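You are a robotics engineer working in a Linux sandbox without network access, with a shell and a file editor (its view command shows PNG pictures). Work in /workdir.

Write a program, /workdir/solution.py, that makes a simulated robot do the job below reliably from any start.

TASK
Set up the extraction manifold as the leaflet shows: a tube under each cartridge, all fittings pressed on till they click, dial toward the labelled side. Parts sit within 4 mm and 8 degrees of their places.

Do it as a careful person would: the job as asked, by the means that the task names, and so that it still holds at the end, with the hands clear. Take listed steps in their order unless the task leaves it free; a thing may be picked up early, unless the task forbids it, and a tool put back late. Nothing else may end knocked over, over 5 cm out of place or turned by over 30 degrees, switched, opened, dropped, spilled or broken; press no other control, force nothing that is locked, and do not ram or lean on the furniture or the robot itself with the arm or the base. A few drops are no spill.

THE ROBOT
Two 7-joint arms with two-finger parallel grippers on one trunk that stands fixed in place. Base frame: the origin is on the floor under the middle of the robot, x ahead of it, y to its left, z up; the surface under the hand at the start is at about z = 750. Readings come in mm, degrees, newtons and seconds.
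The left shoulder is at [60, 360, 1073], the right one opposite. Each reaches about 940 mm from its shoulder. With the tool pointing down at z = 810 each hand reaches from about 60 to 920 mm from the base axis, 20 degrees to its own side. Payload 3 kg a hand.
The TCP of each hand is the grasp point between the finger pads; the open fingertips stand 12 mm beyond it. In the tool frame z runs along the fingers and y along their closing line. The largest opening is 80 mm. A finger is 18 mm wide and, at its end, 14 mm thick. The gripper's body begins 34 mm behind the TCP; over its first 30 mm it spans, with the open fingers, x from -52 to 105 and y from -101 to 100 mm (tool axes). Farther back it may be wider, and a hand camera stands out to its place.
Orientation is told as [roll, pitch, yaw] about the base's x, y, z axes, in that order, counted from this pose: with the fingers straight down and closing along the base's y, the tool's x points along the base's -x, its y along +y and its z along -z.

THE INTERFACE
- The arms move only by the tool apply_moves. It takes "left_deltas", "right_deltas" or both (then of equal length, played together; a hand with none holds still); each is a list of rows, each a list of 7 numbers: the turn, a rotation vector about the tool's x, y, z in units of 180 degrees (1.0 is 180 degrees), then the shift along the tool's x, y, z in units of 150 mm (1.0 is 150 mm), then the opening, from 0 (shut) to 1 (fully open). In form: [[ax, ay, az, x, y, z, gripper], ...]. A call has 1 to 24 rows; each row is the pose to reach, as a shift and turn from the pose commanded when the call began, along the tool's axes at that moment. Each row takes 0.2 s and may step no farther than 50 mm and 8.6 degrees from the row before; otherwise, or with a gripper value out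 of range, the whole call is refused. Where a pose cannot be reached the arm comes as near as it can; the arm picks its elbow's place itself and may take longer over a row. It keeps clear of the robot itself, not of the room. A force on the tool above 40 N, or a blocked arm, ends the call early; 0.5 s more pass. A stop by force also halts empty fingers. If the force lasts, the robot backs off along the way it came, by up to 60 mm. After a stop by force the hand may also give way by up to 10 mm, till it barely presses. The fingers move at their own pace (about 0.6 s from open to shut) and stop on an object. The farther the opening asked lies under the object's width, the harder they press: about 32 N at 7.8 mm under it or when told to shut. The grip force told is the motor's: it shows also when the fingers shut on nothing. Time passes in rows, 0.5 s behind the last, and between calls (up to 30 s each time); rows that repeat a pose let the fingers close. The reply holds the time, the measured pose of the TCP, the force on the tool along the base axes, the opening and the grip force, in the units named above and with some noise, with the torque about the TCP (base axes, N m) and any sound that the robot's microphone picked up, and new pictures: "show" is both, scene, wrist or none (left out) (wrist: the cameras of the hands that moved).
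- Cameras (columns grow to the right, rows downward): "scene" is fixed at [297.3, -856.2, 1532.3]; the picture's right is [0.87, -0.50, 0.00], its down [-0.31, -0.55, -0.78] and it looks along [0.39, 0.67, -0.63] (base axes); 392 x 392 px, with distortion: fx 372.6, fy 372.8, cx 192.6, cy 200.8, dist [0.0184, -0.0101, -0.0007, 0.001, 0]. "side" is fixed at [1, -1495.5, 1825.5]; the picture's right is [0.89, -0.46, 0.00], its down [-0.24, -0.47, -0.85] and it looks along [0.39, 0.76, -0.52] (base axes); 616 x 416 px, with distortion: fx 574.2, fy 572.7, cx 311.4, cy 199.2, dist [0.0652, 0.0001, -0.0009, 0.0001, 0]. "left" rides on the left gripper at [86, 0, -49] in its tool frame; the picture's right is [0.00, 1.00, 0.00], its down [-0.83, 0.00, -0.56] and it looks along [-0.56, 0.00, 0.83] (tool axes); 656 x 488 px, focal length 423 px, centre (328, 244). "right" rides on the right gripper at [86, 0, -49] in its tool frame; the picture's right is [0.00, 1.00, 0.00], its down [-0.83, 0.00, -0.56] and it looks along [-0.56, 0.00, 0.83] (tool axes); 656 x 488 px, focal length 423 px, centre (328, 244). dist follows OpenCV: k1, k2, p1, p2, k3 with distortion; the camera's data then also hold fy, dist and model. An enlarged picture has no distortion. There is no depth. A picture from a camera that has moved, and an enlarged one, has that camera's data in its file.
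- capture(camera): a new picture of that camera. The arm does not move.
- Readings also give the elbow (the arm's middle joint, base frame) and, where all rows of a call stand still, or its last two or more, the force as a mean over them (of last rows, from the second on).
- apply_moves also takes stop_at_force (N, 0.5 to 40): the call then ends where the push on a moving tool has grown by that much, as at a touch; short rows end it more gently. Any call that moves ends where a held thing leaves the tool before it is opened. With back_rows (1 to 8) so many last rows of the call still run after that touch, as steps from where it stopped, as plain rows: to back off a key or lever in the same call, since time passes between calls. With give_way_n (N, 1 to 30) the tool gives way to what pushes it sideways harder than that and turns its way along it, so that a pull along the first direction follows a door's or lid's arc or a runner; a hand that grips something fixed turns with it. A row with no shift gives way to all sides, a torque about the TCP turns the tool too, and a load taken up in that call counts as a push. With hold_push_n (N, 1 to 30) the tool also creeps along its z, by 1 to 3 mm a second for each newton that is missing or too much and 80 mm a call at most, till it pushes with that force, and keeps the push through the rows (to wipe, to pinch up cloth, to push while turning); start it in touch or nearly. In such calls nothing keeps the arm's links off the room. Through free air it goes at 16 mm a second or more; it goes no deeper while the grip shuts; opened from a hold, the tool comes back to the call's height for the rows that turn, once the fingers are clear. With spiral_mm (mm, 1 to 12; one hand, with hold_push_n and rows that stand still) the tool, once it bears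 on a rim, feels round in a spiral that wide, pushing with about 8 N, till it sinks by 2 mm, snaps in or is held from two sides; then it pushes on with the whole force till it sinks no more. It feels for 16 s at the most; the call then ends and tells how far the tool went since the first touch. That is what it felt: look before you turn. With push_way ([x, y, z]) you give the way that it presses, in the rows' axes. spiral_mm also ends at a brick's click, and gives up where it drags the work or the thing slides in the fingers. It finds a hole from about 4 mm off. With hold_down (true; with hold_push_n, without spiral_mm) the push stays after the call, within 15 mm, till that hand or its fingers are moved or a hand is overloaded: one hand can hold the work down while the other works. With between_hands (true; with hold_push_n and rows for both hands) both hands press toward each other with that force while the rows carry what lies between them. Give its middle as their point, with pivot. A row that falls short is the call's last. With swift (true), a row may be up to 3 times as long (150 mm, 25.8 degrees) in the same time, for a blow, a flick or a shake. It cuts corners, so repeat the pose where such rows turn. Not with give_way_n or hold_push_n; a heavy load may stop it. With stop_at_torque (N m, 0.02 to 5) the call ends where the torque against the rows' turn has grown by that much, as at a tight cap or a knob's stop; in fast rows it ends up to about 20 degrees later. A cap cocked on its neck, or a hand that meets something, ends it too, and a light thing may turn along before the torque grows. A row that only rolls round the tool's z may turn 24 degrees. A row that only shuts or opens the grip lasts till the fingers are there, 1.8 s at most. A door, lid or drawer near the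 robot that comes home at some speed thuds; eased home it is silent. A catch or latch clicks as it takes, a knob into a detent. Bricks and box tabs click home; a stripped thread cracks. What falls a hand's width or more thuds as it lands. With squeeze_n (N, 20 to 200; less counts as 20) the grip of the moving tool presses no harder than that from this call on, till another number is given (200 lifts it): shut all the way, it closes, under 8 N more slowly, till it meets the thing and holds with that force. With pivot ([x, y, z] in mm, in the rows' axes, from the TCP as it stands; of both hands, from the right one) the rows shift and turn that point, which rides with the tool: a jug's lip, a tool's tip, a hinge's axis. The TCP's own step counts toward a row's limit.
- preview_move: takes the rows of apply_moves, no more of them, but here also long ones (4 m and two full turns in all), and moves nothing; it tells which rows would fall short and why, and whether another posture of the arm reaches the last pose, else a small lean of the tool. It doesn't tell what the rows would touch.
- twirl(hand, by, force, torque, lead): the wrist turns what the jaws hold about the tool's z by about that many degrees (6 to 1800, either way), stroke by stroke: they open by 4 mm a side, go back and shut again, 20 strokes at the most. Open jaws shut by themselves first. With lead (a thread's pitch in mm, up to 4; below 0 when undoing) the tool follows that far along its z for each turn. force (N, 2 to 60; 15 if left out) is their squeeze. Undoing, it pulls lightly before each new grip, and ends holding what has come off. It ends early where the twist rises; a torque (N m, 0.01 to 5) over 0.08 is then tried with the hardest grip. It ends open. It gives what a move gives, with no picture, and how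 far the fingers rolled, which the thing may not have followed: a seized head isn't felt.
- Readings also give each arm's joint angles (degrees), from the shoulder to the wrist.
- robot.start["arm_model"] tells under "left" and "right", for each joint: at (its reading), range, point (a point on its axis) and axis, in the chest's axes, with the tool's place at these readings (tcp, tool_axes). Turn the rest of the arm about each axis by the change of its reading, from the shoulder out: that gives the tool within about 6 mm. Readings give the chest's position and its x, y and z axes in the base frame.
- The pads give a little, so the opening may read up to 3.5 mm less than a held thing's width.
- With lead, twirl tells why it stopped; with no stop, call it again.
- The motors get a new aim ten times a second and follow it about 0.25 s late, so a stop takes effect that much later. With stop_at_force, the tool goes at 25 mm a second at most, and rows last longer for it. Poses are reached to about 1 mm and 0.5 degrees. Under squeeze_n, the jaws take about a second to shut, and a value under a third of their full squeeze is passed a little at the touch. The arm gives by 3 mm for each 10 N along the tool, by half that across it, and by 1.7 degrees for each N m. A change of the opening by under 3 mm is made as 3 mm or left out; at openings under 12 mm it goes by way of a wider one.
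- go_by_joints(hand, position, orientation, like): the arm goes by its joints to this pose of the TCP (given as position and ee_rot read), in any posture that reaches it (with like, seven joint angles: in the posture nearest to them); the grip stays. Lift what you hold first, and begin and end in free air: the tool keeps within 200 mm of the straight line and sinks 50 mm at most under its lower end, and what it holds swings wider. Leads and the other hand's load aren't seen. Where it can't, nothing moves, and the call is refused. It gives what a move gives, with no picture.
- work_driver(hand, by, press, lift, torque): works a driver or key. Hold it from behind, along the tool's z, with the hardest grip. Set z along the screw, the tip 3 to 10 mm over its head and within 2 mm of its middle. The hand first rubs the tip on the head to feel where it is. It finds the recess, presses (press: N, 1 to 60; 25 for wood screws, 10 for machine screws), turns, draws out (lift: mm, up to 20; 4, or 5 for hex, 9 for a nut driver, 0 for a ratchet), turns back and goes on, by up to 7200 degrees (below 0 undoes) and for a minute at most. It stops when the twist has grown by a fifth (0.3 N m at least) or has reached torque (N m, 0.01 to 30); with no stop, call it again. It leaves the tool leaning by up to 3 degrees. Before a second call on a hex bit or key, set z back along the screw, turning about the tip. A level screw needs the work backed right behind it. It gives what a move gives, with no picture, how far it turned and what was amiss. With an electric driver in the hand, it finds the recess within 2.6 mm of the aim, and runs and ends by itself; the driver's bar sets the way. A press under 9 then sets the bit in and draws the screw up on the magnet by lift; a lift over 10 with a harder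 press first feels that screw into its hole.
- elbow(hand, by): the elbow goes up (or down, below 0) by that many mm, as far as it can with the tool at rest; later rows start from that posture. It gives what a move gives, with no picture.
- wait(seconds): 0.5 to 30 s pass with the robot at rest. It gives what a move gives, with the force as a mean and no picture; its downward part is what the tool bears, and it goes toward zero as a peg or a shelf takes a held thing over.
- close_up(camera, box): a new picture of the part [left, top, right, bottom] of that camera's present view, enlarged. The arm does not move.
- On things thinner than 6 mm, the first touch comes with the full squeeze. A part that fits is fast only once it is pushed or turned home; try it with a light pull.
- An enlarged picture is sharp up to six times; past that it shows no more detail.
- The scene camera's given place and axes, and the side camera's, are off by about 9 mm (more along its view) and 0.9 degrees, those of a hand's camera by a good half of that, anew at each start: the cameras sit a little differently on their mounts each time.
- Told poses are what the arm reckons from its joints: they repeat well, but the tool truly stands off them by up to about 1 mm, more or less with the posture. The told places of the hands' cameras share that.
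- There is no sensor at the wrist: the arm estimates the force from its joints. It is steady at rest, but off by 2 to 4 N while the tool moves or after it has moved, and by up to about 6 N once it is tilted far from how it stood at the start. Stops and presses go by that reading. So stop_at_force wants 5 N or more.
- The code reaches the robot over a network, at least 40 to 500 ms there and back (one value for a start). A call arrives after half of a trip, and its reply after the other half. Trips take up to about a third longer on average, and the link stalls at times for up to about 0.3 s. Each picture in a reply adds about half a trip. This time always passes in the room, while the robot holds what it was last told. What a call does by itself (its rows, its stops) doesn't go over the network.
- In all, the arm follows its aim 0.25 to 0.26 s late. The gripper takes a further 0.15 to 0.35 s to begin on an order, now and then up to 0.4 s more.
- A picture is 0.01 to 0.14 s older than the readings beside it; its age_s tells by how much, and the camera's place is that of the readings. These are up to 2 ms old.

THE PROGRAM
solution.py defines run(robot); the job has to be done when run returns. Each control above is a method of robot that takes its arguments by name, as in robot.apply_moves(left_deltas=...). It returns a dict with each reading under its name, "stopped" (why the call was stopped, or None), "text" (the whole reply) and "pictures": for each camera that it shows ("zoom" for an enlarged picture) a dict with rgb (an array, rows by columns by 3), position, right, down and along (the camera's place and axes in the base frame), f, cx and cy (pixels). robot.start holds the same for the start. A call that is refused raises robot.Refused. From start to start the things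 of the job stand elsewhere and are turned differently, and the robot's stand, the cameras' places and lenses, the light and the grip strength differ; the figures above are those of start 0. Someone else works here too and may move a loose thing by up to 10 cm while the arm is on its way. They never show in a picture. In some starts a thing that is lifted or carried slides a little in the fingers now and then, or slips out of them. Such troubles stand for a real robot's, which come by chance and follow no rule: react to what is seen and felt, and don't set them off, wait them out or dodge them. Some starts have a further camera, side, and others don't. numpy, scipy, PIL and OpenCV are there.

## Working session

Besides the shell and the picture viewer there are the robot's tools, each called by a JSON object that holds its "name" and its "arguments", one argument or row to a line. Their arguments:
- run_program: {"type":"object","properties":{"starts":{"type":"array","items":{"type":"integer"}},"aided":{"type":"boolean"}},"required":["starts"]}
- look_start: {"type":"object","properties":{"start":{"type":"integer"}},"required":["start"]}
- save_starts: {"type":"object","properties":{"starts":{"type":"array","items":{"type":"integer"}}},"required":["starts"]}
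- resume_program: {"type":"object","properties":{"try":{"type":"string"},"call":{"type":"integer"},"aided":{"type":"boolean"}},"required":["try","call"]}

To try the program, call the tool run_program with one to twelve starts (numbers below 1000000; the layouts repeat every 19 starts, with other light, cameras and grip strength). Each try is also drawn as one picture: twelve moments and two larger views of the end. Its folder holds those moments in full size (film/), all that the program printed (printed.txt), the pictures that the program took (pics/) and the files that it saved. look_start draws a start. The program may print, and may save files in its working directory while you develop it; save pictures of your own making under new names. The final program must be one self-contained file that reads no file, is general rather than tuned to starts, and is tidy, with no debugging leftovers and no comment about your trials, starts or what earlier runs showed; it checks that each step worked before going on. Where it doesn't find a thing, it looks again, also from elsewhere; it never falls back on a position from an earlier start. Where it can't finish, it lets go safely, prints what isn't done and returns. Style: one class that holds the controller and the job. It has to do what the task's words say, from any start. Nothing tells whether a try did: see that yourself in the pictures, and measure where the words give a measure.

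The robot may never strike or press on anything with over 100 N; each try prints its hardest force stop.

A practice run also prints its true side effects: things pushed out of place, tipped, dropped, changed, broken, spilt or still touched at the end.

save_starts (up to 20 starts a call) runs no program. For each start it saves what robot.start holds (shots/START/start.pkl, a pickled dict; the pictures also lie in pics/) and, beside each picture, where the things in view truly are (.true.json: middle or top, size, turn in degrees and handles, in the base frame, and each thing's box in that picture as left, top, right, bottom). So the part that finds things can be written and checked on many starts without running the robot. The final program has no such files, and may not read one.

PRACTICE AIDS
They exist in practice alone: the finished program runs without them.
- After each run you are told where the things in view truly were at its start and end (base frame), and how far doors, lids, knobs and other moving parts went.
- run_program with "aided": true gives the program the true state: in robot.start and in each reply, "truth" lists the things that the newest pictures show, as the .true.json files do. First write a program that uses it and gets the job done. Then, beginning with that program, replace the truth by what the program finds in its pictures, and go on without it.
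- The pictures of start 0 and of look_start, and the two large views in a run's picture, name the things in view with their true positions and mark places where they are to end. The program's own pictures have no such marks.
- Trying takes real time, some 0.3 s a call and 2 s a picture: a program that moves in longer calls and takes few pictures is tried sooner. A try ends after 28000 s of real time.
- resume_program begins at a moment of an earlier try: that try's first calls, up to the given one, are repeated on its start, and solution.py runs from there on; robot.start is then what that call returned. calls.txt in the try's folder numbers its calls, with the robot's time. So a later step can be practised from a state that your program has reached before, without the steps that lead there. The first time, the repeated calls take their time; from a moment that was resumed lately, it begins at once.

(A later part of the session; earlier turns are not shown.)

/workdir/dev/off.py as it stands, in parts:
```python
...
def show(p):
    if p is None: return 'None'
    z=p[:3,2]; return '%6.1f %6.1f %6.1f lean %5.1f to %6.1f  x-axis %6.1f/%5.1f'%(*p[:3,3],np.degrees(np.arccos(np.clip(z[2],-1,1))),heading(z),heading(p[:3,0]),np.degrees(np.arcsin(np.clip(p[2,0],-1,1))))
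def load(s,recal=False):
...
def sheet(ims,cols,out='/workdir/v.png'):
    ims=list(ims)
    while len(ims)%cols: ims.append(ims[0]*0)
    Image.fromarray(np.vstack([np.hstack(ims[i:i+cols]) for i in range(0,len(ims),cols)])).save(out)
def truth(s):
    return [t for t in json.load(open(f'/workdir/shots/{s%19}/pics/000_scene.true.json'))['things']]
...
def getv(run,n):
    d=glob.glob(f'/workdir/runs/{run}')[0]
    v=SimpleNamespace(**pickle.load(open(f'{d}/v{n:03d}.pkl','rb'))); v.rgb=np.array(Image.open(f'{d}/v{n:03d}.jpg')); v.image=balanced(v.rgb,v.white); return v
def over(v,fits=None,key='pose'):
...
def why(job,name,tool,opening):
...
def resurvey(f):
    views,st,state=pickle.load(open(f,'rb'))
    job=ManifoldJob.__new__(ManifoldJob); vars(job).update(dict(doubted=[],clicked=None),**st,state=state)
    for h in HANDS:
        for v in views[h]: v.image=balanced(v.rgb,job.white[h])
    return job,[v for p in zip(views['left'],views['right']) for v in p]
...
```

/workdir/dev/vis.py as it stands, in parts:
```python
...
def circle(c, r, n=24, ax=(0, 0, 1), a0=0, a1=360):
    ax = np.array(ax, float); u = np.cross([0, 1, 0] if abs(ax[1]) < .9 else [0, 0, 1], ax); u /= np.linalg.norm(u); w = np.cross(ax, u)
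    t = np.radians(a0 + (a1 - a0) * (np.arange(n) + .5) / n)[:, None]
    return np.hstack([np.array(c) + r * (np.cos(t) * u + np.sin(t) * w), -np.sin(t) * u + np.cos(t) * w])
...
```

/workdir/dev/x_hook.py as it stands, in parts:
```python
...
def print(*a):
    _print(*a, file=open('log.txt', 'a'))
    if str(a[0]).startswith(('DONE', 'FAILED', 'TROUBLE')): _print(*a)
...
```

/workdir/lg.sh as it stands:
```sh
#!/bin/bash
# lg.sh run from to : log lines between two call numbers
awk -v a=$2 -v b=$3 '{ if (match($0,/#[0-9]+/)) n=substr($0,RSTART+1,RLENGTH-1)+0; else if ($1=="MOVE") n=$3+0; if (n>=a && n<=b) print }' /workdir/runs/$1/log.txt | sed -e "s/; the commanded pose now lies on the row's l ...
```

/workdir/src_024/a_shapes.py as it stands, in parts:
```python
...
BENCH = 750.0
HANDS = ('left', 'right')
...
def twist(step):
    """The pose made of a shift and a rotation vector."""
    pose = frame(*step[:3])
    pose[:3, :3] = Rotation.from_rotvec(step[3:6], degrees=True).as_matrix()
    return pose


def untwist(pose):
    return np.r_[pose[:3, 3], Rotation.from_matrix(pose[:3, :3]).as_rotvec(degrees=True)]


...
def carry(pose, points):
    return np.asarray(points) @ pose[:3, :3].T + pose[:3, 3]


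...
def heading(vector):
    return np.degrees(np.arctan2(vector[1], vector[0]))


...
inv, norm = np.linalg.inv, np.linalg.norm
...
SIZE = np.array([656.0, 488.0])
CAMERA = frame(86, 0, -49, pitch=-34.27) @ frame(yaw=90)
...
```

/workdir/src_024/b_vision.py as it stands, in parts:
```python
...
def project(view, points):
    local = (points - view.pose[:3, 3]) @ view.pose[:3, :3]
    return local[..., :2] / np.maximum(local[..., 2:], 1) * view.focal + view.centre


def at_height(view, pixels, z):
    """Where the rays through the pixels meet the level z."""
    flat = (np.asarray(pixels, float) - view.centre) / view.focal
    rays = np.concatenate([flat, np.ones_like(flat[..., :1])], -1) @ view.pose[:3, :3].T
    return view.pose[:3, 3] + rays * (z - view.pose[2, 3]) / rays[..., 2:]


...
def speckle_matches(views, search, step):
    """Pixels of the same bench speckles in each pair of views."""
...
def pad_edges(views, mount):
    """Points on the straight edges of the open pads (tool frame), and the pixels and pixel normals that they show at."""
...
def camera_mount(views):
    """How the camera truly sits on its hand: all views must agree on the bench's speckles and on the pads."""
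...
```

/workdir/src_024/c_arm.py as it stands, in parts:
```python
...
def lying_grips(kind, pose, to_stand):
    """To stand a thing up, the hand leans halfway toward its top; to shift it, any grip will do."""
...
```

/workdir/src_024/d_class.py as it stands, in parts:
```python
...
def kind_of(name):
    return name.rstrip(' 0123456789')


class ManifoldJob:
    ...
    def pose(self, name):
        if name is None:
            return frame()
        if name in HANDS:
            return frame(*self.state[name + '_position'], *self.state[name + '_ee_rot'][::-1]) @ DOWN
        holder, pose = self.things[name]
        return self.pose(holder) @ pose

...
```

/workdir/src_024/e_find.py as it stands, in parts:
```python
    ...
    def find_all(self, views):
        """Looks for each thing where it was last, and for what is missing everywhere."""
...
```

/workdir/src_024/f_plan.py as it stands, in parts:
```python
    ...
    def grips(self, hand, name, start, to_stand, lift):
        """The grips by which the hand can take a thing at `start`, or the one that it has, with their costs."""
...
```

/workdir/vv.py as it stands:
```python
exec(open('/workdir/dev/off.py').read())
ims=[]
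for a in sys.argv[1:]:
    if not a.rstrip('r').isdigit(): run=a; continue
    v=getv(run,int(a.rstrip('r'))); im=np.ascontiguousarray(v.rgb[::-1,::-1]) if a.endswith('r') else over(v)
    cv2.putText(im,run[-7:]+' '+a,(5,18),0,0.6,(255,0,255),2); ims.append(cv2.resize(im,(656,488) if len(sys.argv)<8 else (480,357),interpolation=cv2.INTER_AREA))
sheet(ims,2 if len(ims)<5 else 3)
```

View /workdir/v.png

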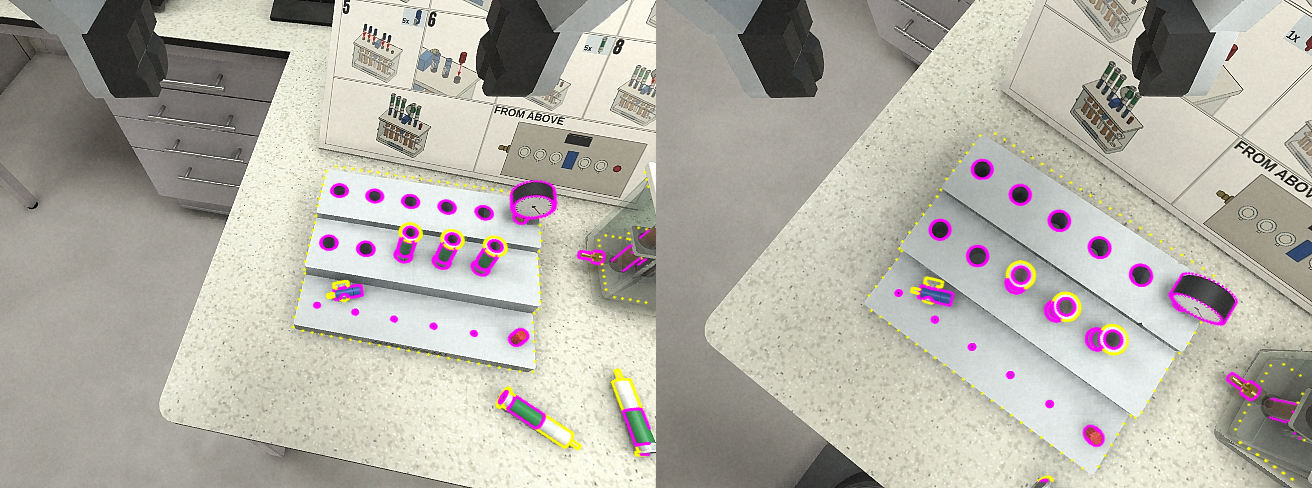

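```bash
cd /workdir; export OMP_NUM_THREADS=1; cat > t92.py <<'E'
exec(open('/workdir/dev/off.py').read())
job,V=resurvey(sys.argv[1]); job.find_all(V); n=sys.argv[2]; p=job.pose(n); print(show(inv(job.pose('rack'))@p))
for ts in (True,False):
    for w in lying_grips(kind_of(n),p,ts):
        if w.held is w.take or np.allclose(w.held,w.take): print(ts,w.opening,why(job,n,p@w.take,w.opening))
for h in HANDS: print(h,len(job.grips(h,n,p,False,10)))
E
python t92.py runs/024_start130/survey0374.pkl "stopcock 2"
```

```text
   9.7  200.0   20.0 lean  90.0 to  -68.2  x-axis -158.2/ 11.5
True 22 -68/51 l1 r1 g0:rack 1.0 g1:rack -1.0 g3:rack -1.0 g3:cartridge 2 -1.0 g3:cartridge 3 -1.0 g4:cartridge 1 -6.8 g4:cartridge 2 -16.9 g4:cartridge 3 -1.1
True 22 -68/52 l1 r1 g0:rack 1.0 g1:rack -1.0 g3:rack -1.0 g3:cartridge 2 -1.0 g3:cartridge 3 -1.0 g4:cartridge 1 -10.1 g4:cartridge 2 -19.5 g4:cartridge 3 -1.2
True 22 -68/46 l1 r1 g0:rack 1.0 g1:rack -1.0 g3:rack -1.0 g3:cartridge 2 -1.0 g3:cartridge 3 -1.0 g4:cartridge 1 -0.2 g4:cartridge 2 -8.4 g4:cartridge 3 -0.2
True 22 -68/40 l1 r1 g0:rack 1.0 g1:rack -1.0 g3:rack -1.0 g3:cartridge 2 -1.0 g3:cartridge 3 -1.0 g4:cartridge 2 -4.4 g4:cartridge 3 -0.0
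False 22 -68/-0 l1 r1 g0:rack 1.0 g1:rack -1.0 g3:cartridge 3 1.9
False 22 -68/-20 l1 r0 g0:rack 1.0 g1:rack -1.0
False 22 -68/20 l1 r1 g0:rack 1.0 g1:rack -1.0 g3:cartridge 3 0.2
False 22 -68/40 l1 r1 g0:rack 1.0 g1:rack -1.0 g3:rack -1.0 g3:cartridge 2 -1.0 g3:cartridge 3 -1.0 g4:cartridge 2 -4.4 g4:cartridge 3 -0.0
False 22 112/-0 l0 r1 g0:rack 1.0 g1:rack -1.0 g2:cartridge 2 -1.0
False 22 112/-20 l1 r1 g0:rack 1.0 g1:rack -1.0 g2:rack 3.1 g2:cartridge 1 1.0 g2:cartridge 2 -1.0 g3:cartridge 3 2.2
False 22 112/20 l1 r1 g0:rack 1.0 g1:rack -1.0
False 22 112/40 l1 r1 g0:rack 1.0 g1:rack -1.0
False 22 -68/-0 l1 r1 g0:rack 1.0 g1:rack -1.0 g3:cartridge 3 1.2
False 22 -68/-20 l1 r0 g0:rack 1.0 g1:rack -1.0
False 22 -68/20 l1 r1 g0:rack 1.0 g1:rack -1.0 g3:cartridge 3 -1.0
False 22 -68/40 l1 r1 g0:rack 1.0 g1:rack -1.0 g3:rack -1.0 g3:cartridge 2 -1.0 g3:cartridge 3 -1.0 g4:cartridge 2 -4.9 g4:cartridge 3 1.1
False 22 112/-0 l0 r1 g0:rack 1.0 g1:rack -1.0 g2:cartridge 2 -1.0
False 22 112/-20 l1 r1 g0:rack 1.0 g1:rack -1.0 g2:rack 3.1 g2:cartridge 1 -1.0 g2:cartridge 2 -1.0 g3:cartridge 3 -1.0
False 22 112/20 l1 r1 g0:rack 1.0 g1:rack -1.0
False 22 112/40 l1 r1 g0:rack 1.0 g1:rack -1.0 g3:rack 3.5
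False 47 -158/-0 l1 r1 g0:rack 1.0 g1:rack -1.0 g3:cartridge 2 1.8 g3:cartridge 3 -1.0
False 47 -158/-0 l1 r1 g0:rack 1.0 g1:rack -1.0 g3:cartridge 2 1.8 g3:cartridge 3 -1.0
False 47 -158/-0 l1 r1 g0:rack 1.0 g1:rack -1.0 g3:cartridge 2 1.8 g3:cartridge 3 -1.0
False 47 -158/-20 l1 r1 g0:rack 1.0 g1:rack -1.0 g2:rack -1.0 g3:cartridge 2 0.8 g3:cartridge 3 -1.0
False 47 -158/20 l1 r1 g0:rack 1.0 g1:rack 2.9 g3:cartridge 2 0.9
False 47 22/-0 l1 r1 g0:rack 1.0 g1:rack -1.0 g3:cartridge 2 1.8 g3:cartridge 3 -1.0
False 47 22/-0 l1 r1 g0:rack 1.0 g1:rack -1.0 g3:cartridge 2 1.8 g3:cartridge 3 -1.0
False 47 22/-0 l1 r1 g0:rack 1.0 g1:rack -1.0 g3:cartridge 2 1.8 g3:cartridge 3 -1.0
False 47 22/-20 l1 r1 g0:rack 1.0 g1:rack 2.9 g3:cartridge 2 0.9
False 47 22/20 l1 r1 g0:rack 1.0 g1:rack -1.0 g3:cartridge 2 0.8 g3:cartridge 3 -1.0
left 0
right 0
```

```bash
cd /workdir; for d in runs/017_* runs/019_* runs/02[0-4]_*; do [ -f $d/log.txt ] && grep -H "left the tool" $d/log.txt | grep -v TROUBLE | grep -v "^runs[^:]*:TEXT" | sed -e 's/runs\///; s/\/log.txt: */ /; s/F\[[^]]*\]//; s/stopped//; s/(.*hand): the held thing left the tool//; s/  */ /g' | cut -c1-130; done; echo; ls -d runs/017_* runs/019_* runs/02[0-4]_* | wc -l; for d in runs/024_*; do echo -n "$(awk '/go_by/ && $0 !~ / g0 /' $d/log.txt | wc -l)/$(grep -c '^MOVE' $d/log.txt) "; done
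```

```text
017_start0 #428 t718 r apply n23 {'swift': True} p[ 742.8 -229.3 946.9] o0.0 g25 in row 23 
017_start10 #224 t392 r apply n14 {'swift': True} p[ 584.7 -567.6 980.2] o0.0 g24 in row 5 
017_start4 #391 t748 r go_by n0 p[393.4 190.2 852.8] o0.0 g24 {'stops so far': '1, the hardest at 40 N'}
019_start102 #500 t919 r apply n15 {'swift': True} p[749.4 -65.2 995.8] o0.0 g32 in row 6 
019_start107 #132 t206 l apply n10 {'swift': True} p[ 377.1 -129.5 875.2] o0.0 g27 in row 6 
019_start114 #177 t283 l apply n10 {'swift': True} p[797.4 109.1 961.6] o0.0 g23 in row 5 
022_start111 #125 t217 r apply n15 {'swift': True} p[ 526.7 -577.9 971.3] o0.0 g32 in row 5 
022_start113 #224 t370 l apply n11 {'swift': True} p[796.4 -12. 874. ] o0.0 g26 in row 6 {'T': [0.0, -0.08, 0.05]}
022_start113 #442 t748 l go_by n0 p[ 585.4 8.1 1061.7] o0.0 g30 {'heard': 'thud'}
022_start122 #278 t464 l apply n9 {'swift': True} p[ 610.6 208.4 1075.6] o0.0 g33 in row 9 {'heard': 'thud'}
024_start124 #451 t802 l apply n4 {'stop_at_force': 8} p[482.2 -22.7 779.3] o0.0 g28 in row 1 
024_start128 #150 t246 l apply n13 {'swift': True} p[796.3 75.5 942.9] o0.0 g25 in row 4 
024_start130 #28 t50 l go_by n0 p[ 499.5 -74.9 1038.1] o0.0 g27 {'heard': 'thud'}
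024_start132 #309 t568 l apply n6 {'swift': True} p[656. -10.1 867.3] o0.0 g26 in row 5 {'heard': 'thud'}

47
11/38 21/37 17/36 13/38 19/51 13/33 10/23 18/41 12/40 21/42 20/38 10/32 
```

```bash
cd /workdir; W=150 ./lg.sh 024_start131 40 68 | grep -v joints; ls runs/024_start131/v0[3-7]*.jpg
```

```text
 #40 t73 r n18 sw p[ 619.9 -168.3 902.4] F[-0.5 -0.1 -1.2] o24.2 g0 
 fit v41 tank 0.63 d[ 0.9 1.2 -0. ] r[-0. -0. 0.6]
 #42 t75 r n4 sw p[ 619.7 -168.3 1026.9] F[-1.6 -1.2 -3.4] o24.2 g0 
 #43 t78 r go_by n0 p[ 620. -551. 1027.3] F[-0.1 0.4 -0.2] o24.2 g0 
 #44 t80 r n4 sw p[ 620.4 -552.7 904. ] F[0. 1.2 0.5] o24.2 g0 
 fit v45 carrier 0.59 d[-0.3 -1.3 -0. ] r[ 0. 0. -0.]
 #46 t82 r n3 p[ 619.3 -552.8 869. ] F[-0.1 1.5 0.5] o24.2 g0 
 #47 t83 r n5 {F10} p[ 620.3 -553.6 844.2] F[-1.5 0.2 -0.6] o24.2 g0 
 #48 t85 r n1 p[ 620.3 -553.8 844.4] F[-1.3 0.2 -0.7] o13.8 g34 
 #49 t88 r n15 sw p[ 719.4 -240.3 980.2] F[ 0.1 -0.6 -2. ] o13.8 g34 
 fit v50 carrier 0.55 d[ 1.3 -0.2 -1. ] r[-0. -0.8 0.3]
 fit v50 carrier 0.83 d[ 3.6 -0.8 -1.3] r[-0.2 -0.3 -0.1]
 fit v50 carrier 0.79 d[-0.1 -0. 0.2] r[ 0. -0. -0.]
MOVE call 50 t88 step 0: carrier right -1/-0>-1/0 to tank [0. 0. 8.] cost 0.1 
 #51 t91 r n6 sw p[ 716.1 -241.5 984.2] F[-0.8 1.3 -1.1] o13.8 g34 
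 fit v52 carrier 0.77 d[-0.2 0.3 -0.1] r[ 0.1 0.1 -0. ]
 fit v52 tank 0.34 d[ 1.5 -0. 0. ] r[-0. -0. -0.]
 #53 t93 r n2 p[ 717. -240. 970.4] F[-0.8 0.8 -1.1] o13.8 g34 
 fit v54 carrier 0.75 d[ 0.1 -0.1 -0.3] r[-0. -0. 0.1]
 fit v54 tank 0.33 d[ 1.6 -0. 0. ] r[-0. -0. -0.]
 #55 t94 r n3 p[ 717.3 -240.2 962.2] F[-1.4 1. -1.6] o13.8 g34 
 #56 t96 r n20 {F12} p[ 717.9 -240.9 960.9] F[-0.4 1.1 -3.2] o13.8 g34 stopped in row 5: FORCE 
 #57 t97 r n1 p[ 717.9 -240.7 960.8] F[0.2 1.5 4.5] o13.8 g34 {'T': [-0.15, 0.13, -0.16]}
 #58 t98 r n1 p[ 718.2 -240.7 960.7] F[-0.7 1. 3.1] o13.8 g34 
 #59 t114 r n4 {'hold_push_n': 8, 'spiral_mm': 4} p[ 720.2 -237.9 956.5] F[-2.5 -2.2 4.2] o13.8 g34 {'the right tool went since the first touch': [2.1
 #60 t115 r n1 p[ 720.9 -237.8 956.3] F[-2.5 -2.9 2.1] o13.8 g34 
 #61 t117 r n19 {F12} p[ 723.4 -237.8 954.4] F[ 0.1 0.4 -2.8] o13.8 g34 stopped in row 5: FORCE 
 #62 t118 r n1 p[ 724. -237.8 953.9] F[-0.1 0.2 4.9] o13.8 g34 {'T': [-0.1, 0.26, -0.06]}
 #63 t119 r n1 p[ 724.1 -237.8 953.9] F[-0.5 0.2 3.7] o13.8 g34 
 #64 t136 r n4 {'hold_push_n': 8, 'spiral_mm': 4} p[ 723.7 -234.4 951.4] F[-0.4 -0.2 5.5] o13.8 g34 {'the right tool went since the first touch': [-0.
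 #65 t136 r n1 p[ 724. -234. 951.3] F[-0.7 -0.3 3.8] o13.8 g34 
 #66 t138 r n18 {F12} p[ 726.7 -233.9 947.4] F[-1.3 1. -3.4] o13.8 g34 stopped in row 5: FORCE 
 #67 t139 r n1 p[ 727. -233.7 944.5] F[-0.8 0.3 -2.1] o13.8 g34 
 #68 t140 r n2 p[ 717.1 -241.1 980.3] F[-1.2 1.2 -4.9] o13.8 g34 {'T': [-0.12, -0.16, -0.04]}
TROUBLE step 0 call 68 the carrier does not go in
runs/024_start131/v030.jpg
runs/024_start131/v032.jpg
runs/024_start131/v038.jpg
runs/024_start131/v041.jpg
runs/024_start131/v045.jpg
runs/024_start131/v050.jpg
runs/024_start131/v052.jpg
runs/024_start131/v054.jpg
```

```bash
cd /workdir; W=130 ./lg.sh 024_start131 69 230 | grep  "fit \|MOVE\|TROUBLE\|F12\|F6\|F10" | head -50; python vv.py 024_start131 41 45 50 54
```

```text
 #71 t150 r n21 {F6} p[ 621.1 -553.1 851.1] F[-0.7 0.8 -1.5] o13.8 g34 stopped in row 20: FORCE 
MOVE call 90 t180 step 0: carrier right -178/-0>178/-0 to tank [0. 0. 8.] cost 0.8 
 fit v94 tank 0.62 d[ 0.7 1.5 -0. ] r[-0. -0. 0.4]
 fit v96 carrier 0.61 d[-0.2 -1.7 -0. ] r[-0. 0. 0.1]
 #98 t195 r n5 {F10} p[ 602.5 -553. 843.5] F[-1.5 0.2 0.2] o23.9 g0 
 fit v101 carrier 0.60 d[ 0.9 -0.1 -1.6] r[ 0. -0.5 -0.5]
 fit v101 carrier 0.87 d[-3.1 -0.4 -1.6] r[-0.1 0.5 0.1]
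 fit v101 carrier 0.78 d[ 0. -0.1 0.1] r[-0. 0.1 0. ]
MOVE call 101 t200 step 0: carrier right 179/0>178/1 to tank [0. 0. 8.] cost 0.2 
 fit v105 carrier 0.74 d[0.1 0.5 0.2] r[ 0.1 -0.1 0.3]
 fit v105 tank 0.17 d[-0. -0. -0.] r[-0. 0. -0.]
 fit v107 carrier 0.79 d[-0.3 0.1 0.4] r[ 0. 0.1 -0.3]
 fit v107 tank 0.17 d[-0.1 -0. 0. ] r[-0. 0. -0.]
 #109 t209 r n21 {F12} p[ 712.7 -233.8 960.8] F[-1.3 -0.5 -0.4] o13.8 g34 stopped in row 5: FORCE 
 #113 t230 r n20 {F12} p[ 712.4 -235.2 957.4] F[ 0.5 0.7 -0.5] o13.8 g34 stopped in row 5: FORCE 
 #118 t251 r n19 {F12} p[ 713.7 -229.5 953.9] F[-1.3 0.7 -3.6] o13.8 g34 stopped in row 5: FORCE 
TROUBLE step 0 call 120 the carrier does not go in
 #123 t263 r n21 {F6} p[ 603.9 -553.4 848.1] F[-2. 0.4 -1. ] o13.8 g34 stopped in row 21: FORCE 
MOVE call 144 t295 step 0: carrier right 2/16>-2/16 to tank [0. 0. 8.] cost 0.8 
 fit v148 tank 0.65 d[ 0.7 0.8 -0. ] r[-0. -0. 0.6]
 fit v150 carrier 0.51 d[ 0.3 -1.7 -0. ] r[ 0. -0. -0.6]
 #152 t308 r n5 {F10} p[ 613.9 -551.9 846.1] F[0.5 0. 0.3] o23.7 g0 
 fit v155 carrier 0.55 d[-2.9 0.1 -1.2] r[0.1 1.6 0.1]
 fit v155 carrier 0.81 d[-1.5 -0.1 -2.1] r[0.1 2.2 0.2]
 fit v155 carrier 0.73 d[-0. -0. -0.9] r[ 0.1 0.5 -0. ]
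MOVE call 155 t313 step 0: carrier right -2/16>-2/13 to tank [0. 0. 8.] cost 0.1 
 fit v157 carrier 0.72 d[ 0.4 -0.2 0.8] r[-0.1 -0.1 -0.1]
 fit v157 tank 0.50 d[ 1.6 -0. 0. ] r[-0. -0. -0.]
 fit v159 carrier 0.71 d[0.5 0.1 0.6] r[ 0.1 -0.2 -0. ]
 fit v159 tank 0.44 d[ 1.7 -0. 0. ] r[ 0. -0. -0.]
 #161 t320 r n21 {F12} p[ 717.3 -229.2 962.2] F[-1.9 0.7 -1.8] o13.8 g33 stopped in row 5: FORCE 
 #165 t340 r n20 {F12} p[ 720.6 -227.7 959.9] F[-1.3 4. 0. ] o13.8 g34 stopped in row 4: FORCE 
 #170 t361 r n19 {F12} p[ 717. -225.8 957.5] F[-1.8 -1.8 -0.3] o13.8 g34 stopped in row 4: FORCE 
TROUBLE step 0 call 172 the carrier does not go in
 #175 t373 r n21 {F6} p[ 613.9 -552.6 849.3] F[-0.7 1.7 -1.1] o13.8 g34 stopped in row 21: FORCE 
MOVE call 196 t403 step 0: carrier right 2/0>-0/0 to tank [0. 0. 8.] cost 0.1 
 fit v200 tank 0.66 d[ 0.8 1.5 -0. ] r[-0. -0. 0.5]
 fit v202 carrier 0.66 d[ 0.1 -1.2 -0. ] r[ 0. -0. 0.1]
 #204 t416 r n5 {F10} p[ 618.8 -552.2 843.4] F[-1.1 0.1 -0.3] o23.9 g0 
 fit v207 carrier 0.62 d[ 0. -0.3 -1.3] r[-0.2 -0. -0.2]
 fit v207 tank 0.29 d[ 1.8 -0. 0. ] r[-0. -0. 0.]
 fit v209 carrier 0.63 d[ 1.6 -0.1 -0.3] r[-0. -1. -0.]
 fit v209 tank 0.29 d[ 1.8 -0. 0. ] r[-0. -0. 0.]
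 #211 t430 r n21 {F12} p[ 726.1 -226.5 852.4] F[-0.8 1.3 -2.3] o13.8 g34 
 fit v215 carrier 0.60 d[-0.2 -0.3 -0. ] r[ 0. 0. -0.2]
MOVE call 215 t434 step 1: tube 1 right 75/-0>90/0 to carrier [ 0. 81. 4.] cost 0.4 
 fit v217 tube 0.75 d[ 0.3 1.1 -0.1] r[-0.1 -0. -0. ]
 #219 t441 r n5 {F10} p[746.1 -24. 847.1] F[-2.3 0.1 0.5] o26.0 g0 
 fit v222 tube 0.71 d[ 0.1 1.6 -1.1] r[ 1. -0. -0.1]
 fit v224 tube 0.70 d[-0. 0.1 -0.7] r[0.1 0. 0. ]
```

View /workdir/v.png

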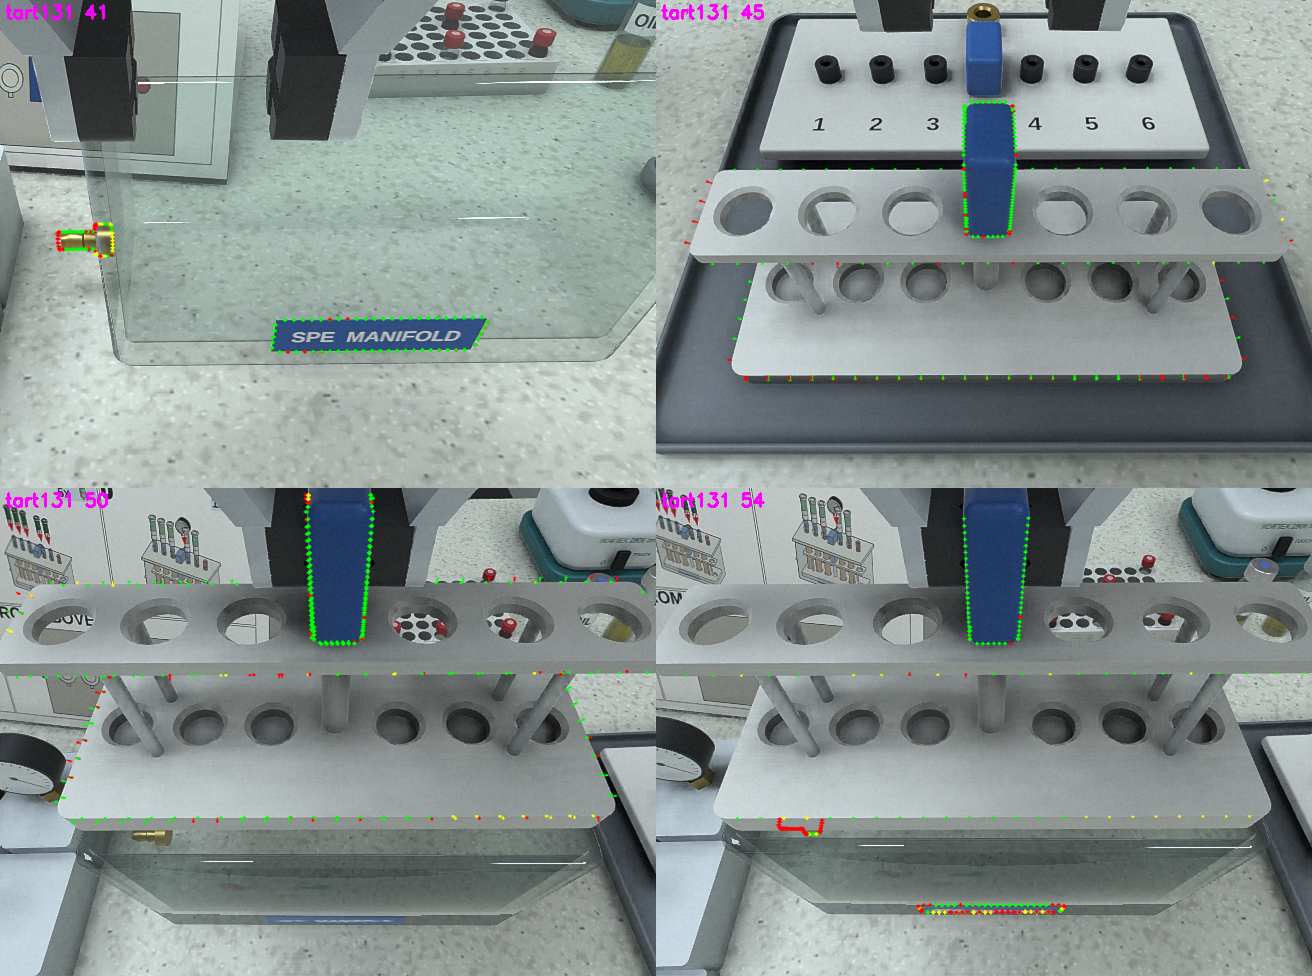

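```bash
cd /workdir; export OMP_NUM_THREADS=1; cat > t93.py <<'E'
exec(open('/workdir/dev/off.py').read())
for f in sys.argv[1:]:
    job,V=resurvey(f)
    for k,h in enumerate(HANDS):
        W=V[k::2]; old=job.mount[h]
        pts,pix,nrm=pad_edges(W,old); oh=SimpleNamespace(pose=CAMERA@old,focal=W[0].focal,centre=W[0].centre)
        res=((project(oh,pts)-pix)*nrm).sum(1)
        m=camera_mount(W); mt=speckle_matches(W,5,0.7)
        tcp=lambda m:project(SimpleNamespace(pose=CAMERA@m,focal=422.9,centre=SIZE/2),np.array([[0,0,0.],[0,0,80]])).ravel()
        print(f[9:].replace('survey',''),h[0],'stored',untwist(old),'pads',len(pts),'%.1f'%np.abs(res).max() if len(res) else '','| anew',untwist(m),'n',sum(len(x[2]) for x in mt),'dpx',tcp(m)-tcp(old))
E
python t93.py runs/024_start131/survey0*.pkl
```

```text
start131/0089.pkl l stored [-1.24 -0.67 -9.38 -0.17  0.14  0.22] pads 24 0.4 | anew [-1.35 -0.66 -9.37 -0.16  0.16  0.19] n 453 dpx [0.28 0.02 0.2  0.01]
start131/0089.pkl r stored [  2.62  -4.66 -11.91   0.14   0.03   0.21] pads 24 0.7 | anew [  2.7   -4.73 -11.94   0.11   0.01   0.26] n 964 dpx [-0.02 -0.06 -0.05 -0.06]
start131/0141.pkl l stored [-1.24 -0.67 -9.38 -0.17  0.14  0.22] pads 24 0.6 | anew [-1.24 -0.69 -9.37 -0.16  0.14  0.24] n 520 dpx [0.11 0.19 0.04 0.12]
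start131/0141.pkl r stored [  2.62  -4.66 -11.91   0.14   0.03   0.21] pads 24 0.7 | anew [  2.68  -4.63 -11.91   0.17   0.03   0.27] n 942 dpx [-0.05  0.08 -0.13  0.09]
start131/0193.pkl l stored [-1.24 -0.67 -9.38 -0.17  0.14  0.22] pads 23 0.4 | anew [-1.33 -0.72 -9.35 -0.18  0.17  0.23] n 461 dpx [0.19 0.11 0.04 0.  ]
start131/0193.pkl r stored [  2.62  -4.66 -11.91   0.14   0.03   0.21] pads 24 0.7 | anew [  2.63  -4.68 -11.91   0.13   0.03   0.23] n 943 dpx [ 0.02  0.01 -0.02 -0.01]
```

```bash
cd /workdir; export OMP_NUM_THREADS=1; ls runs/024_start131 | grep -v "^v\|^state\|^survey"; cat runs/024_start131/*.json 2>/dev/null | head -c 600; cat > t94.py <<'E'
exec(open('/workdir/dev/off.py').read())
for d in sorted(glob.glob('runs/02[24]_*')):
    s=int(d.split('start')[1]); T={t['name']:t for t in truth(s)}; out=[]
    st=pickle.load(open(sorted(glob.glob(d+'/state*.pkl'))[0],'rb'))[1]
    tk=T['glass manifold tank']
    first=True
    for f in sorted(glob.glob(d+'/v*.pkl'))[:40]:
        v=pickle.load(open(f,'rb'))
        F=[x for x in v['fits'] if x['kind']=='tank' and x['axes'] is None]
        if F and first:
            first=False; x=F[-1]
            for p in (x['before'],x['pose']): out.append('%.1f,%.1f y%.1f'%(*(carry(p,(0,11.5,61))-tk['centre'])[:2],heading(p[:3,0])-tk['turn']-90 if 'turn' in tk else heading(p[:3,0])-tk['turn_deg']-90))
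        F=[x for x in v['fits'] if x['kind']=='carrier' and x['axes'] is not None]
        if F:
            for x in F: out.append('| %.2f %s'%(x['score'],' '.join('%.1f'%a for a in untwist(inv(v['tool'])@x['pose']@inv(F[0]['before'])@v['tool'])[[0,1,2,4,5]])))
            break
    print(s,untwist(st['mount']['right'])[:3].round(0),*out)
E
python -c "
import json;print(json.load(open('/workdir/shots/0/pics/000_scene.true.json'))['things'][0])"; python t94.py
```

```text
calls.txt
film
film.png
log.txt
pics
printed.txt
solution.py
{'name': 'glass manifold tank', 'centre': [772.0, -186.0, 811.0], 'size': [232.0, 96.0, 122.0], 'yaw': -94.0, 'tilt': 0, 'foot_top_z': [750.0, 872.0], 'box': [189, 179, 255, 263]}Traceback (most recent call last):
  File "/workdir/t94.py", line 12, in <module>
    for p in (x['before'],x['pose']): out.append('%.1f,%.1f y%.1f'%(*(carry(p,(0,11.5,61))-tk['centre'])[:2],heading(p[:3,0])-tk['turn']-90 if 'turn' in tk else heading(p[:3,0])-tk['turn_deg']-90))
                                                                                                                                                                                  ~~^^^^^^^^^^^^
KeyError: 'turn_deg'
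```

```bash
cd /workdir; export OMP_NUM_THREADS=1; sed -i "s/tk\['turn'\]-90 if 'turn' in tk else heading(p\[:3,0\])-tk\['turn_deg'\]-90/tk['yaw']-90/" t94.py; python t94.py
```

```text
110 [3. 0. 5.] -0.5,0.5 y0.1 -0.8,0.6 y-0.0 | 0.81 0.0 0.0 0.8 -0.5 0.0
111 [ 6. -0.  0.] 0.3,0.7 y-0.1 0.6,0.2 y-0.2 | 0.80 0.0 -0.2 0.4 -0.2 0.2
112 [-0. -2. -1.] 0.1,0.3 y0.4 0.6,0.5 y0.3 | 0.79 -0.1 -0.0 -0.2 -0.7 0.1
113 [-0.  1. -9.] -0.3,0.2 y-0.4 -0.9,0.2 y-0.2 | 0.72 0.1 -0.0 1.2 -0.4 -0.1
116 [ 3.  2. -1.] -0.5,1.1 y-0.7 -0.5,0.6 y-0.6 | 0.75 0.0 -0.0 0.6 -0.0 -0.0
117 [-3. -1. -1.] 0.2,2.3 y0.3 0.5,0.2 y-0.0 | 0.73 -0.0 -0.3 0.4 -0.6 -0.2
118 [ 5.  0. -2.] 0.2,0.7 y0.0 -0.1,0.8 y0.0 | 0.78 0.0 0.1 0.8 -0.2 0.1
119 [-4. -3. -6.] 1.0,0.6 y-0.1 0.8,0.7 y-0.1 | 0.80 0.0 0.0 0.5 -0.4 0.1
120 [-2. -1. -5.] 0.7,-0.5 y0.2 0.8,-0.4 y0.3 | 0.76 0.0 -0.1 0.6 -0.4 0.0
121 [ 3. -2.  6.] 46.9,46.7 y-0.6 46.6,46.8 y-0.4 | 0.80 0.0 -0.2 0.5 -0.4 0.1
122 [-1. -2. -4.] -0.0,-0.2 y-0.2 -0.0,-0.1 y-0.1 | 0.75 0.0 -0.2 0.5 -0.5 -0.3
123 [ 4.  3. -8.] 0.6,0.2 y-0.0 0.1,0.1 y-0.0 | 0.74 -0.0 0.1 0.9 -0.6 0.2
124 [-0. -0. -2.] 0.6,1.3 y-0.3 0.6,1.3 y-0.3 | 0.79 0.0 0.2 0.2 -0.4 0.2
125 [-3. -3. -7.] 0.1,1.2 y-0.3 -0.2,1.0 y-0.5 | 0.74 -0.0 -0.2 0.4 -0.3 0.1
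126 [ 1. -5.  6.] 0.7,1.7 y0.7 -0.1,1.4 y0.3 | 0.78 0.1 -0.3 1.1 -0.4 0.1
127 [-4.  3.  7.] 2.3,1.8 y0.3 2.2,1.3 y-0.3 | 0.76 -0.1 -0.4 0.3 -0.4 -0.0
128 [ 0.  5. -1.] -0.3,0.7 y-0.3 -0.5,1.4 y0.2 | 0.73 0.0 -0.0 1.0 -0.4 -0.1
129 [-0. -1. -6.] 0.0,-0.8 y0.1 -0.3,0.4 y-0.0 | 0.80 0.0 -0.2 1.0 -0.3 -0.2
130 [ 4. -4.  6.] -0.1,0.3 y-0.3 -0.3,-0.2 y-0.1 | 0.71 -0.1 0.2 0.1 -0.3 0.2
131 [  3.  -5. -12.] -0.1,0.3 y0.1 0.7,1.5 y0.7 | 0.55 0.0 -0.2 1.0 -0.8 -0.3 | 0.83 -3.0 -0.4 4.3 -0.3 0.1 | 0.79 -2.9 -0.5 4.2 -0.4 0.1
132 [-3.  1.  2.] -0.4,-0.8 y-0.3 -0.4,-0.2 y-0.1 | 0.81 0.0 0.1 1.3 -0.5 0.1
133 [-5.  3. -7.] -1.2,0.6 y-0.1 -0.9,0.9 y0.3 | 0.68 0.0 -0.1 1.2 -0.3 -0.0
134 [ -1.   4. -10.] -0.9,0.4 y-0.1 -0.6,0.9 y0.1 | 0.70 0.1 -0.0 1.4 -0.3 0.1
135 [ 1.  1. -1.] 0.1,0.9 y-0.3 -0.3,0.4 y-0.4 | 0.75 0.1 -0.0 0.9 0.3 -0.1
```

```bash
cd /workdir; export OMP_NUM_THREADS=1; cat > t95.py <<'E'
exec(open('/workdir/dev/off.py').read())
ims=[]
for d in sys.argv[1:]:
    for f in sorted(glob.glob('runs/'+d+'/v*.pkl')):
        v=pickle.load(open(f,'rb'))
        F=[x for x in v['fits'] if x['kind']=='carrier' and x['axes'] is not None]
        if F:
            v=getv(d,v['number']); print(v.focal,v.centre,F[0]['score'])
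            ims+=[over(v,F[:1],'before'),over(v,F[-1:])]
            break
sheet(ims,2)
E
python t95.py 024_start131 024_start132
```

```text
422.9 [327.5 243.5] 0.5461463535354487
422.9 [327.5 243.5] 0.8103013863090872
```

View /workdir/v.png

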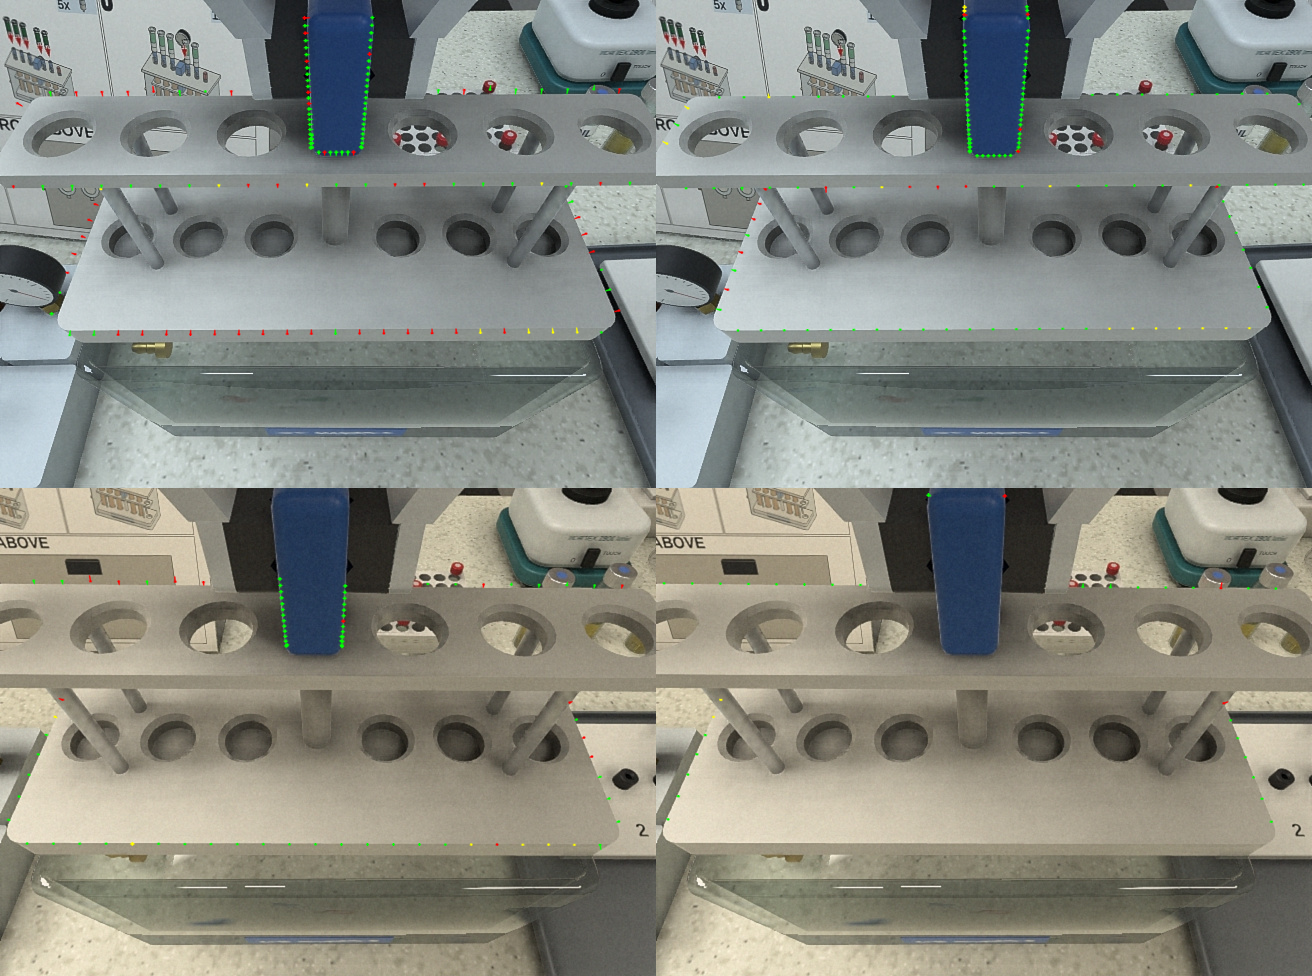

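```bash
cd /workdir; export OMP_NUM_THREADS=1; cat > t96.py <<'E'
exec(open('/workdir/dev/off.py').read())
ims=[]
for f,k in ((sys.argv[1],1),(sys.argv[1],0),(sys.argv[2],1)):
    job,V=resurvey(f); h=HANDS[k]; W=V[k::2]; m=job.mount[h]
    im=np.clip(np.mean([v.rgb for v in W],0)*1.4,0,255).astype(np.uint8); sc=2
    im=cv2.resize(im,None,fx=sc,fy=sc,interpolation=cv2.INTER_CUBIC)
    pts,pix,nrm=pad_edges(W,m); oh=SimpleNamespace(pose=CAMERA@m,focal=W[0].focal,centre=W[0].centre)
    for u in project(oh,pts): cv2.circle(im,tuple(np.round(((u+.5)*sc-.5)*8).astype(int).tolist()),10,(255,0,255),-1,cv2.LINE_AA,3)
    ims.append(im[::-1,::-1][:300])
    # speckle only
    matches=speckle_matches(W,5,0.7)
    def misses(e):
        for v in W: v.pose=v.told@twist(e); v.focal=422.9*(1+e[6]/100) if len(e)>6 else 422.9
        return np.concatenate([(at_height(a,p[:,0],BENCH)-at_height(b,p[:,1],BENCH))[:,:2].ravel() for a,b,p in matches])
    for n in (6,7):
        r=least_squares(misses,np.r_[untwist(m),0][:n],loss='soft_l1',f_scale=0.5); print(h,untwist(m),r.x,'med %.2f'%np.median(np.abs(r.fun)))
sheet(ims,1)
E
python t96.py runs/024_start131/survey0089.pkl runs/024_start132/survey0062.pkl; ls runs/024_start132/survey*
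```

```text
right [  2.62  -4.66 -11.91   0.14   0.03   0.21] [  3.23  -4.86 -15.88   0.08  -0.05   0.31] med 0.16
right [  2.62  -4.66 -11.91   0.14   0.03   0.21] [  3.15  -4.94 -16.37   0.08  -0.04   0.3    0.12] med 0.16
left [-1.24 -0.67 -9.38 -0.17  0.14  0.22] [-0.97 -1.42 -9.9  -0.25  0.1   0.33] med 0.16
left [-1.24 -0.67 -9.38 -0.17  0.14  0.22] [-1.14 -1.28 -9.53 -0.23  0.12  0.29 -0.17] med 0.16
runs/024_start132/survey0063.pkl
runs/024_start132/survey0324.pklTraceback (most recent call last):
  File "/workdir/t96.py", line 4, in <module>
    job,V=resurvey(f); h=HANDS[k]; W=V[k::2]; m=job.mount[h]
          ~~~~~~~~^^^
  File "<string>", line 83, in resurvey
FileNotFoundError: [Errno 2] No such file or directory: 'runs/024_start132/survey0062.pkl'
```

```bash
cd /workdir; export OMP_NUM_THREADS=1; python t96.py runs/024_start131/survey0089.pkl runs/024_start132/survey0063.pkl | tail -2
```

```text
right [-2.61  0.76  1.56 -0.1  -0.53 -0.22] [-2.45  0.65  1.15 -0.11 -0.56 -0.17] med 0.11
right [-2.61  0.76  1.56 -0.1  -0.53 -0.22] [-2.27  0.81  1.98 -0.09 -0.59 -0.15 -0.21] med 0.10
```

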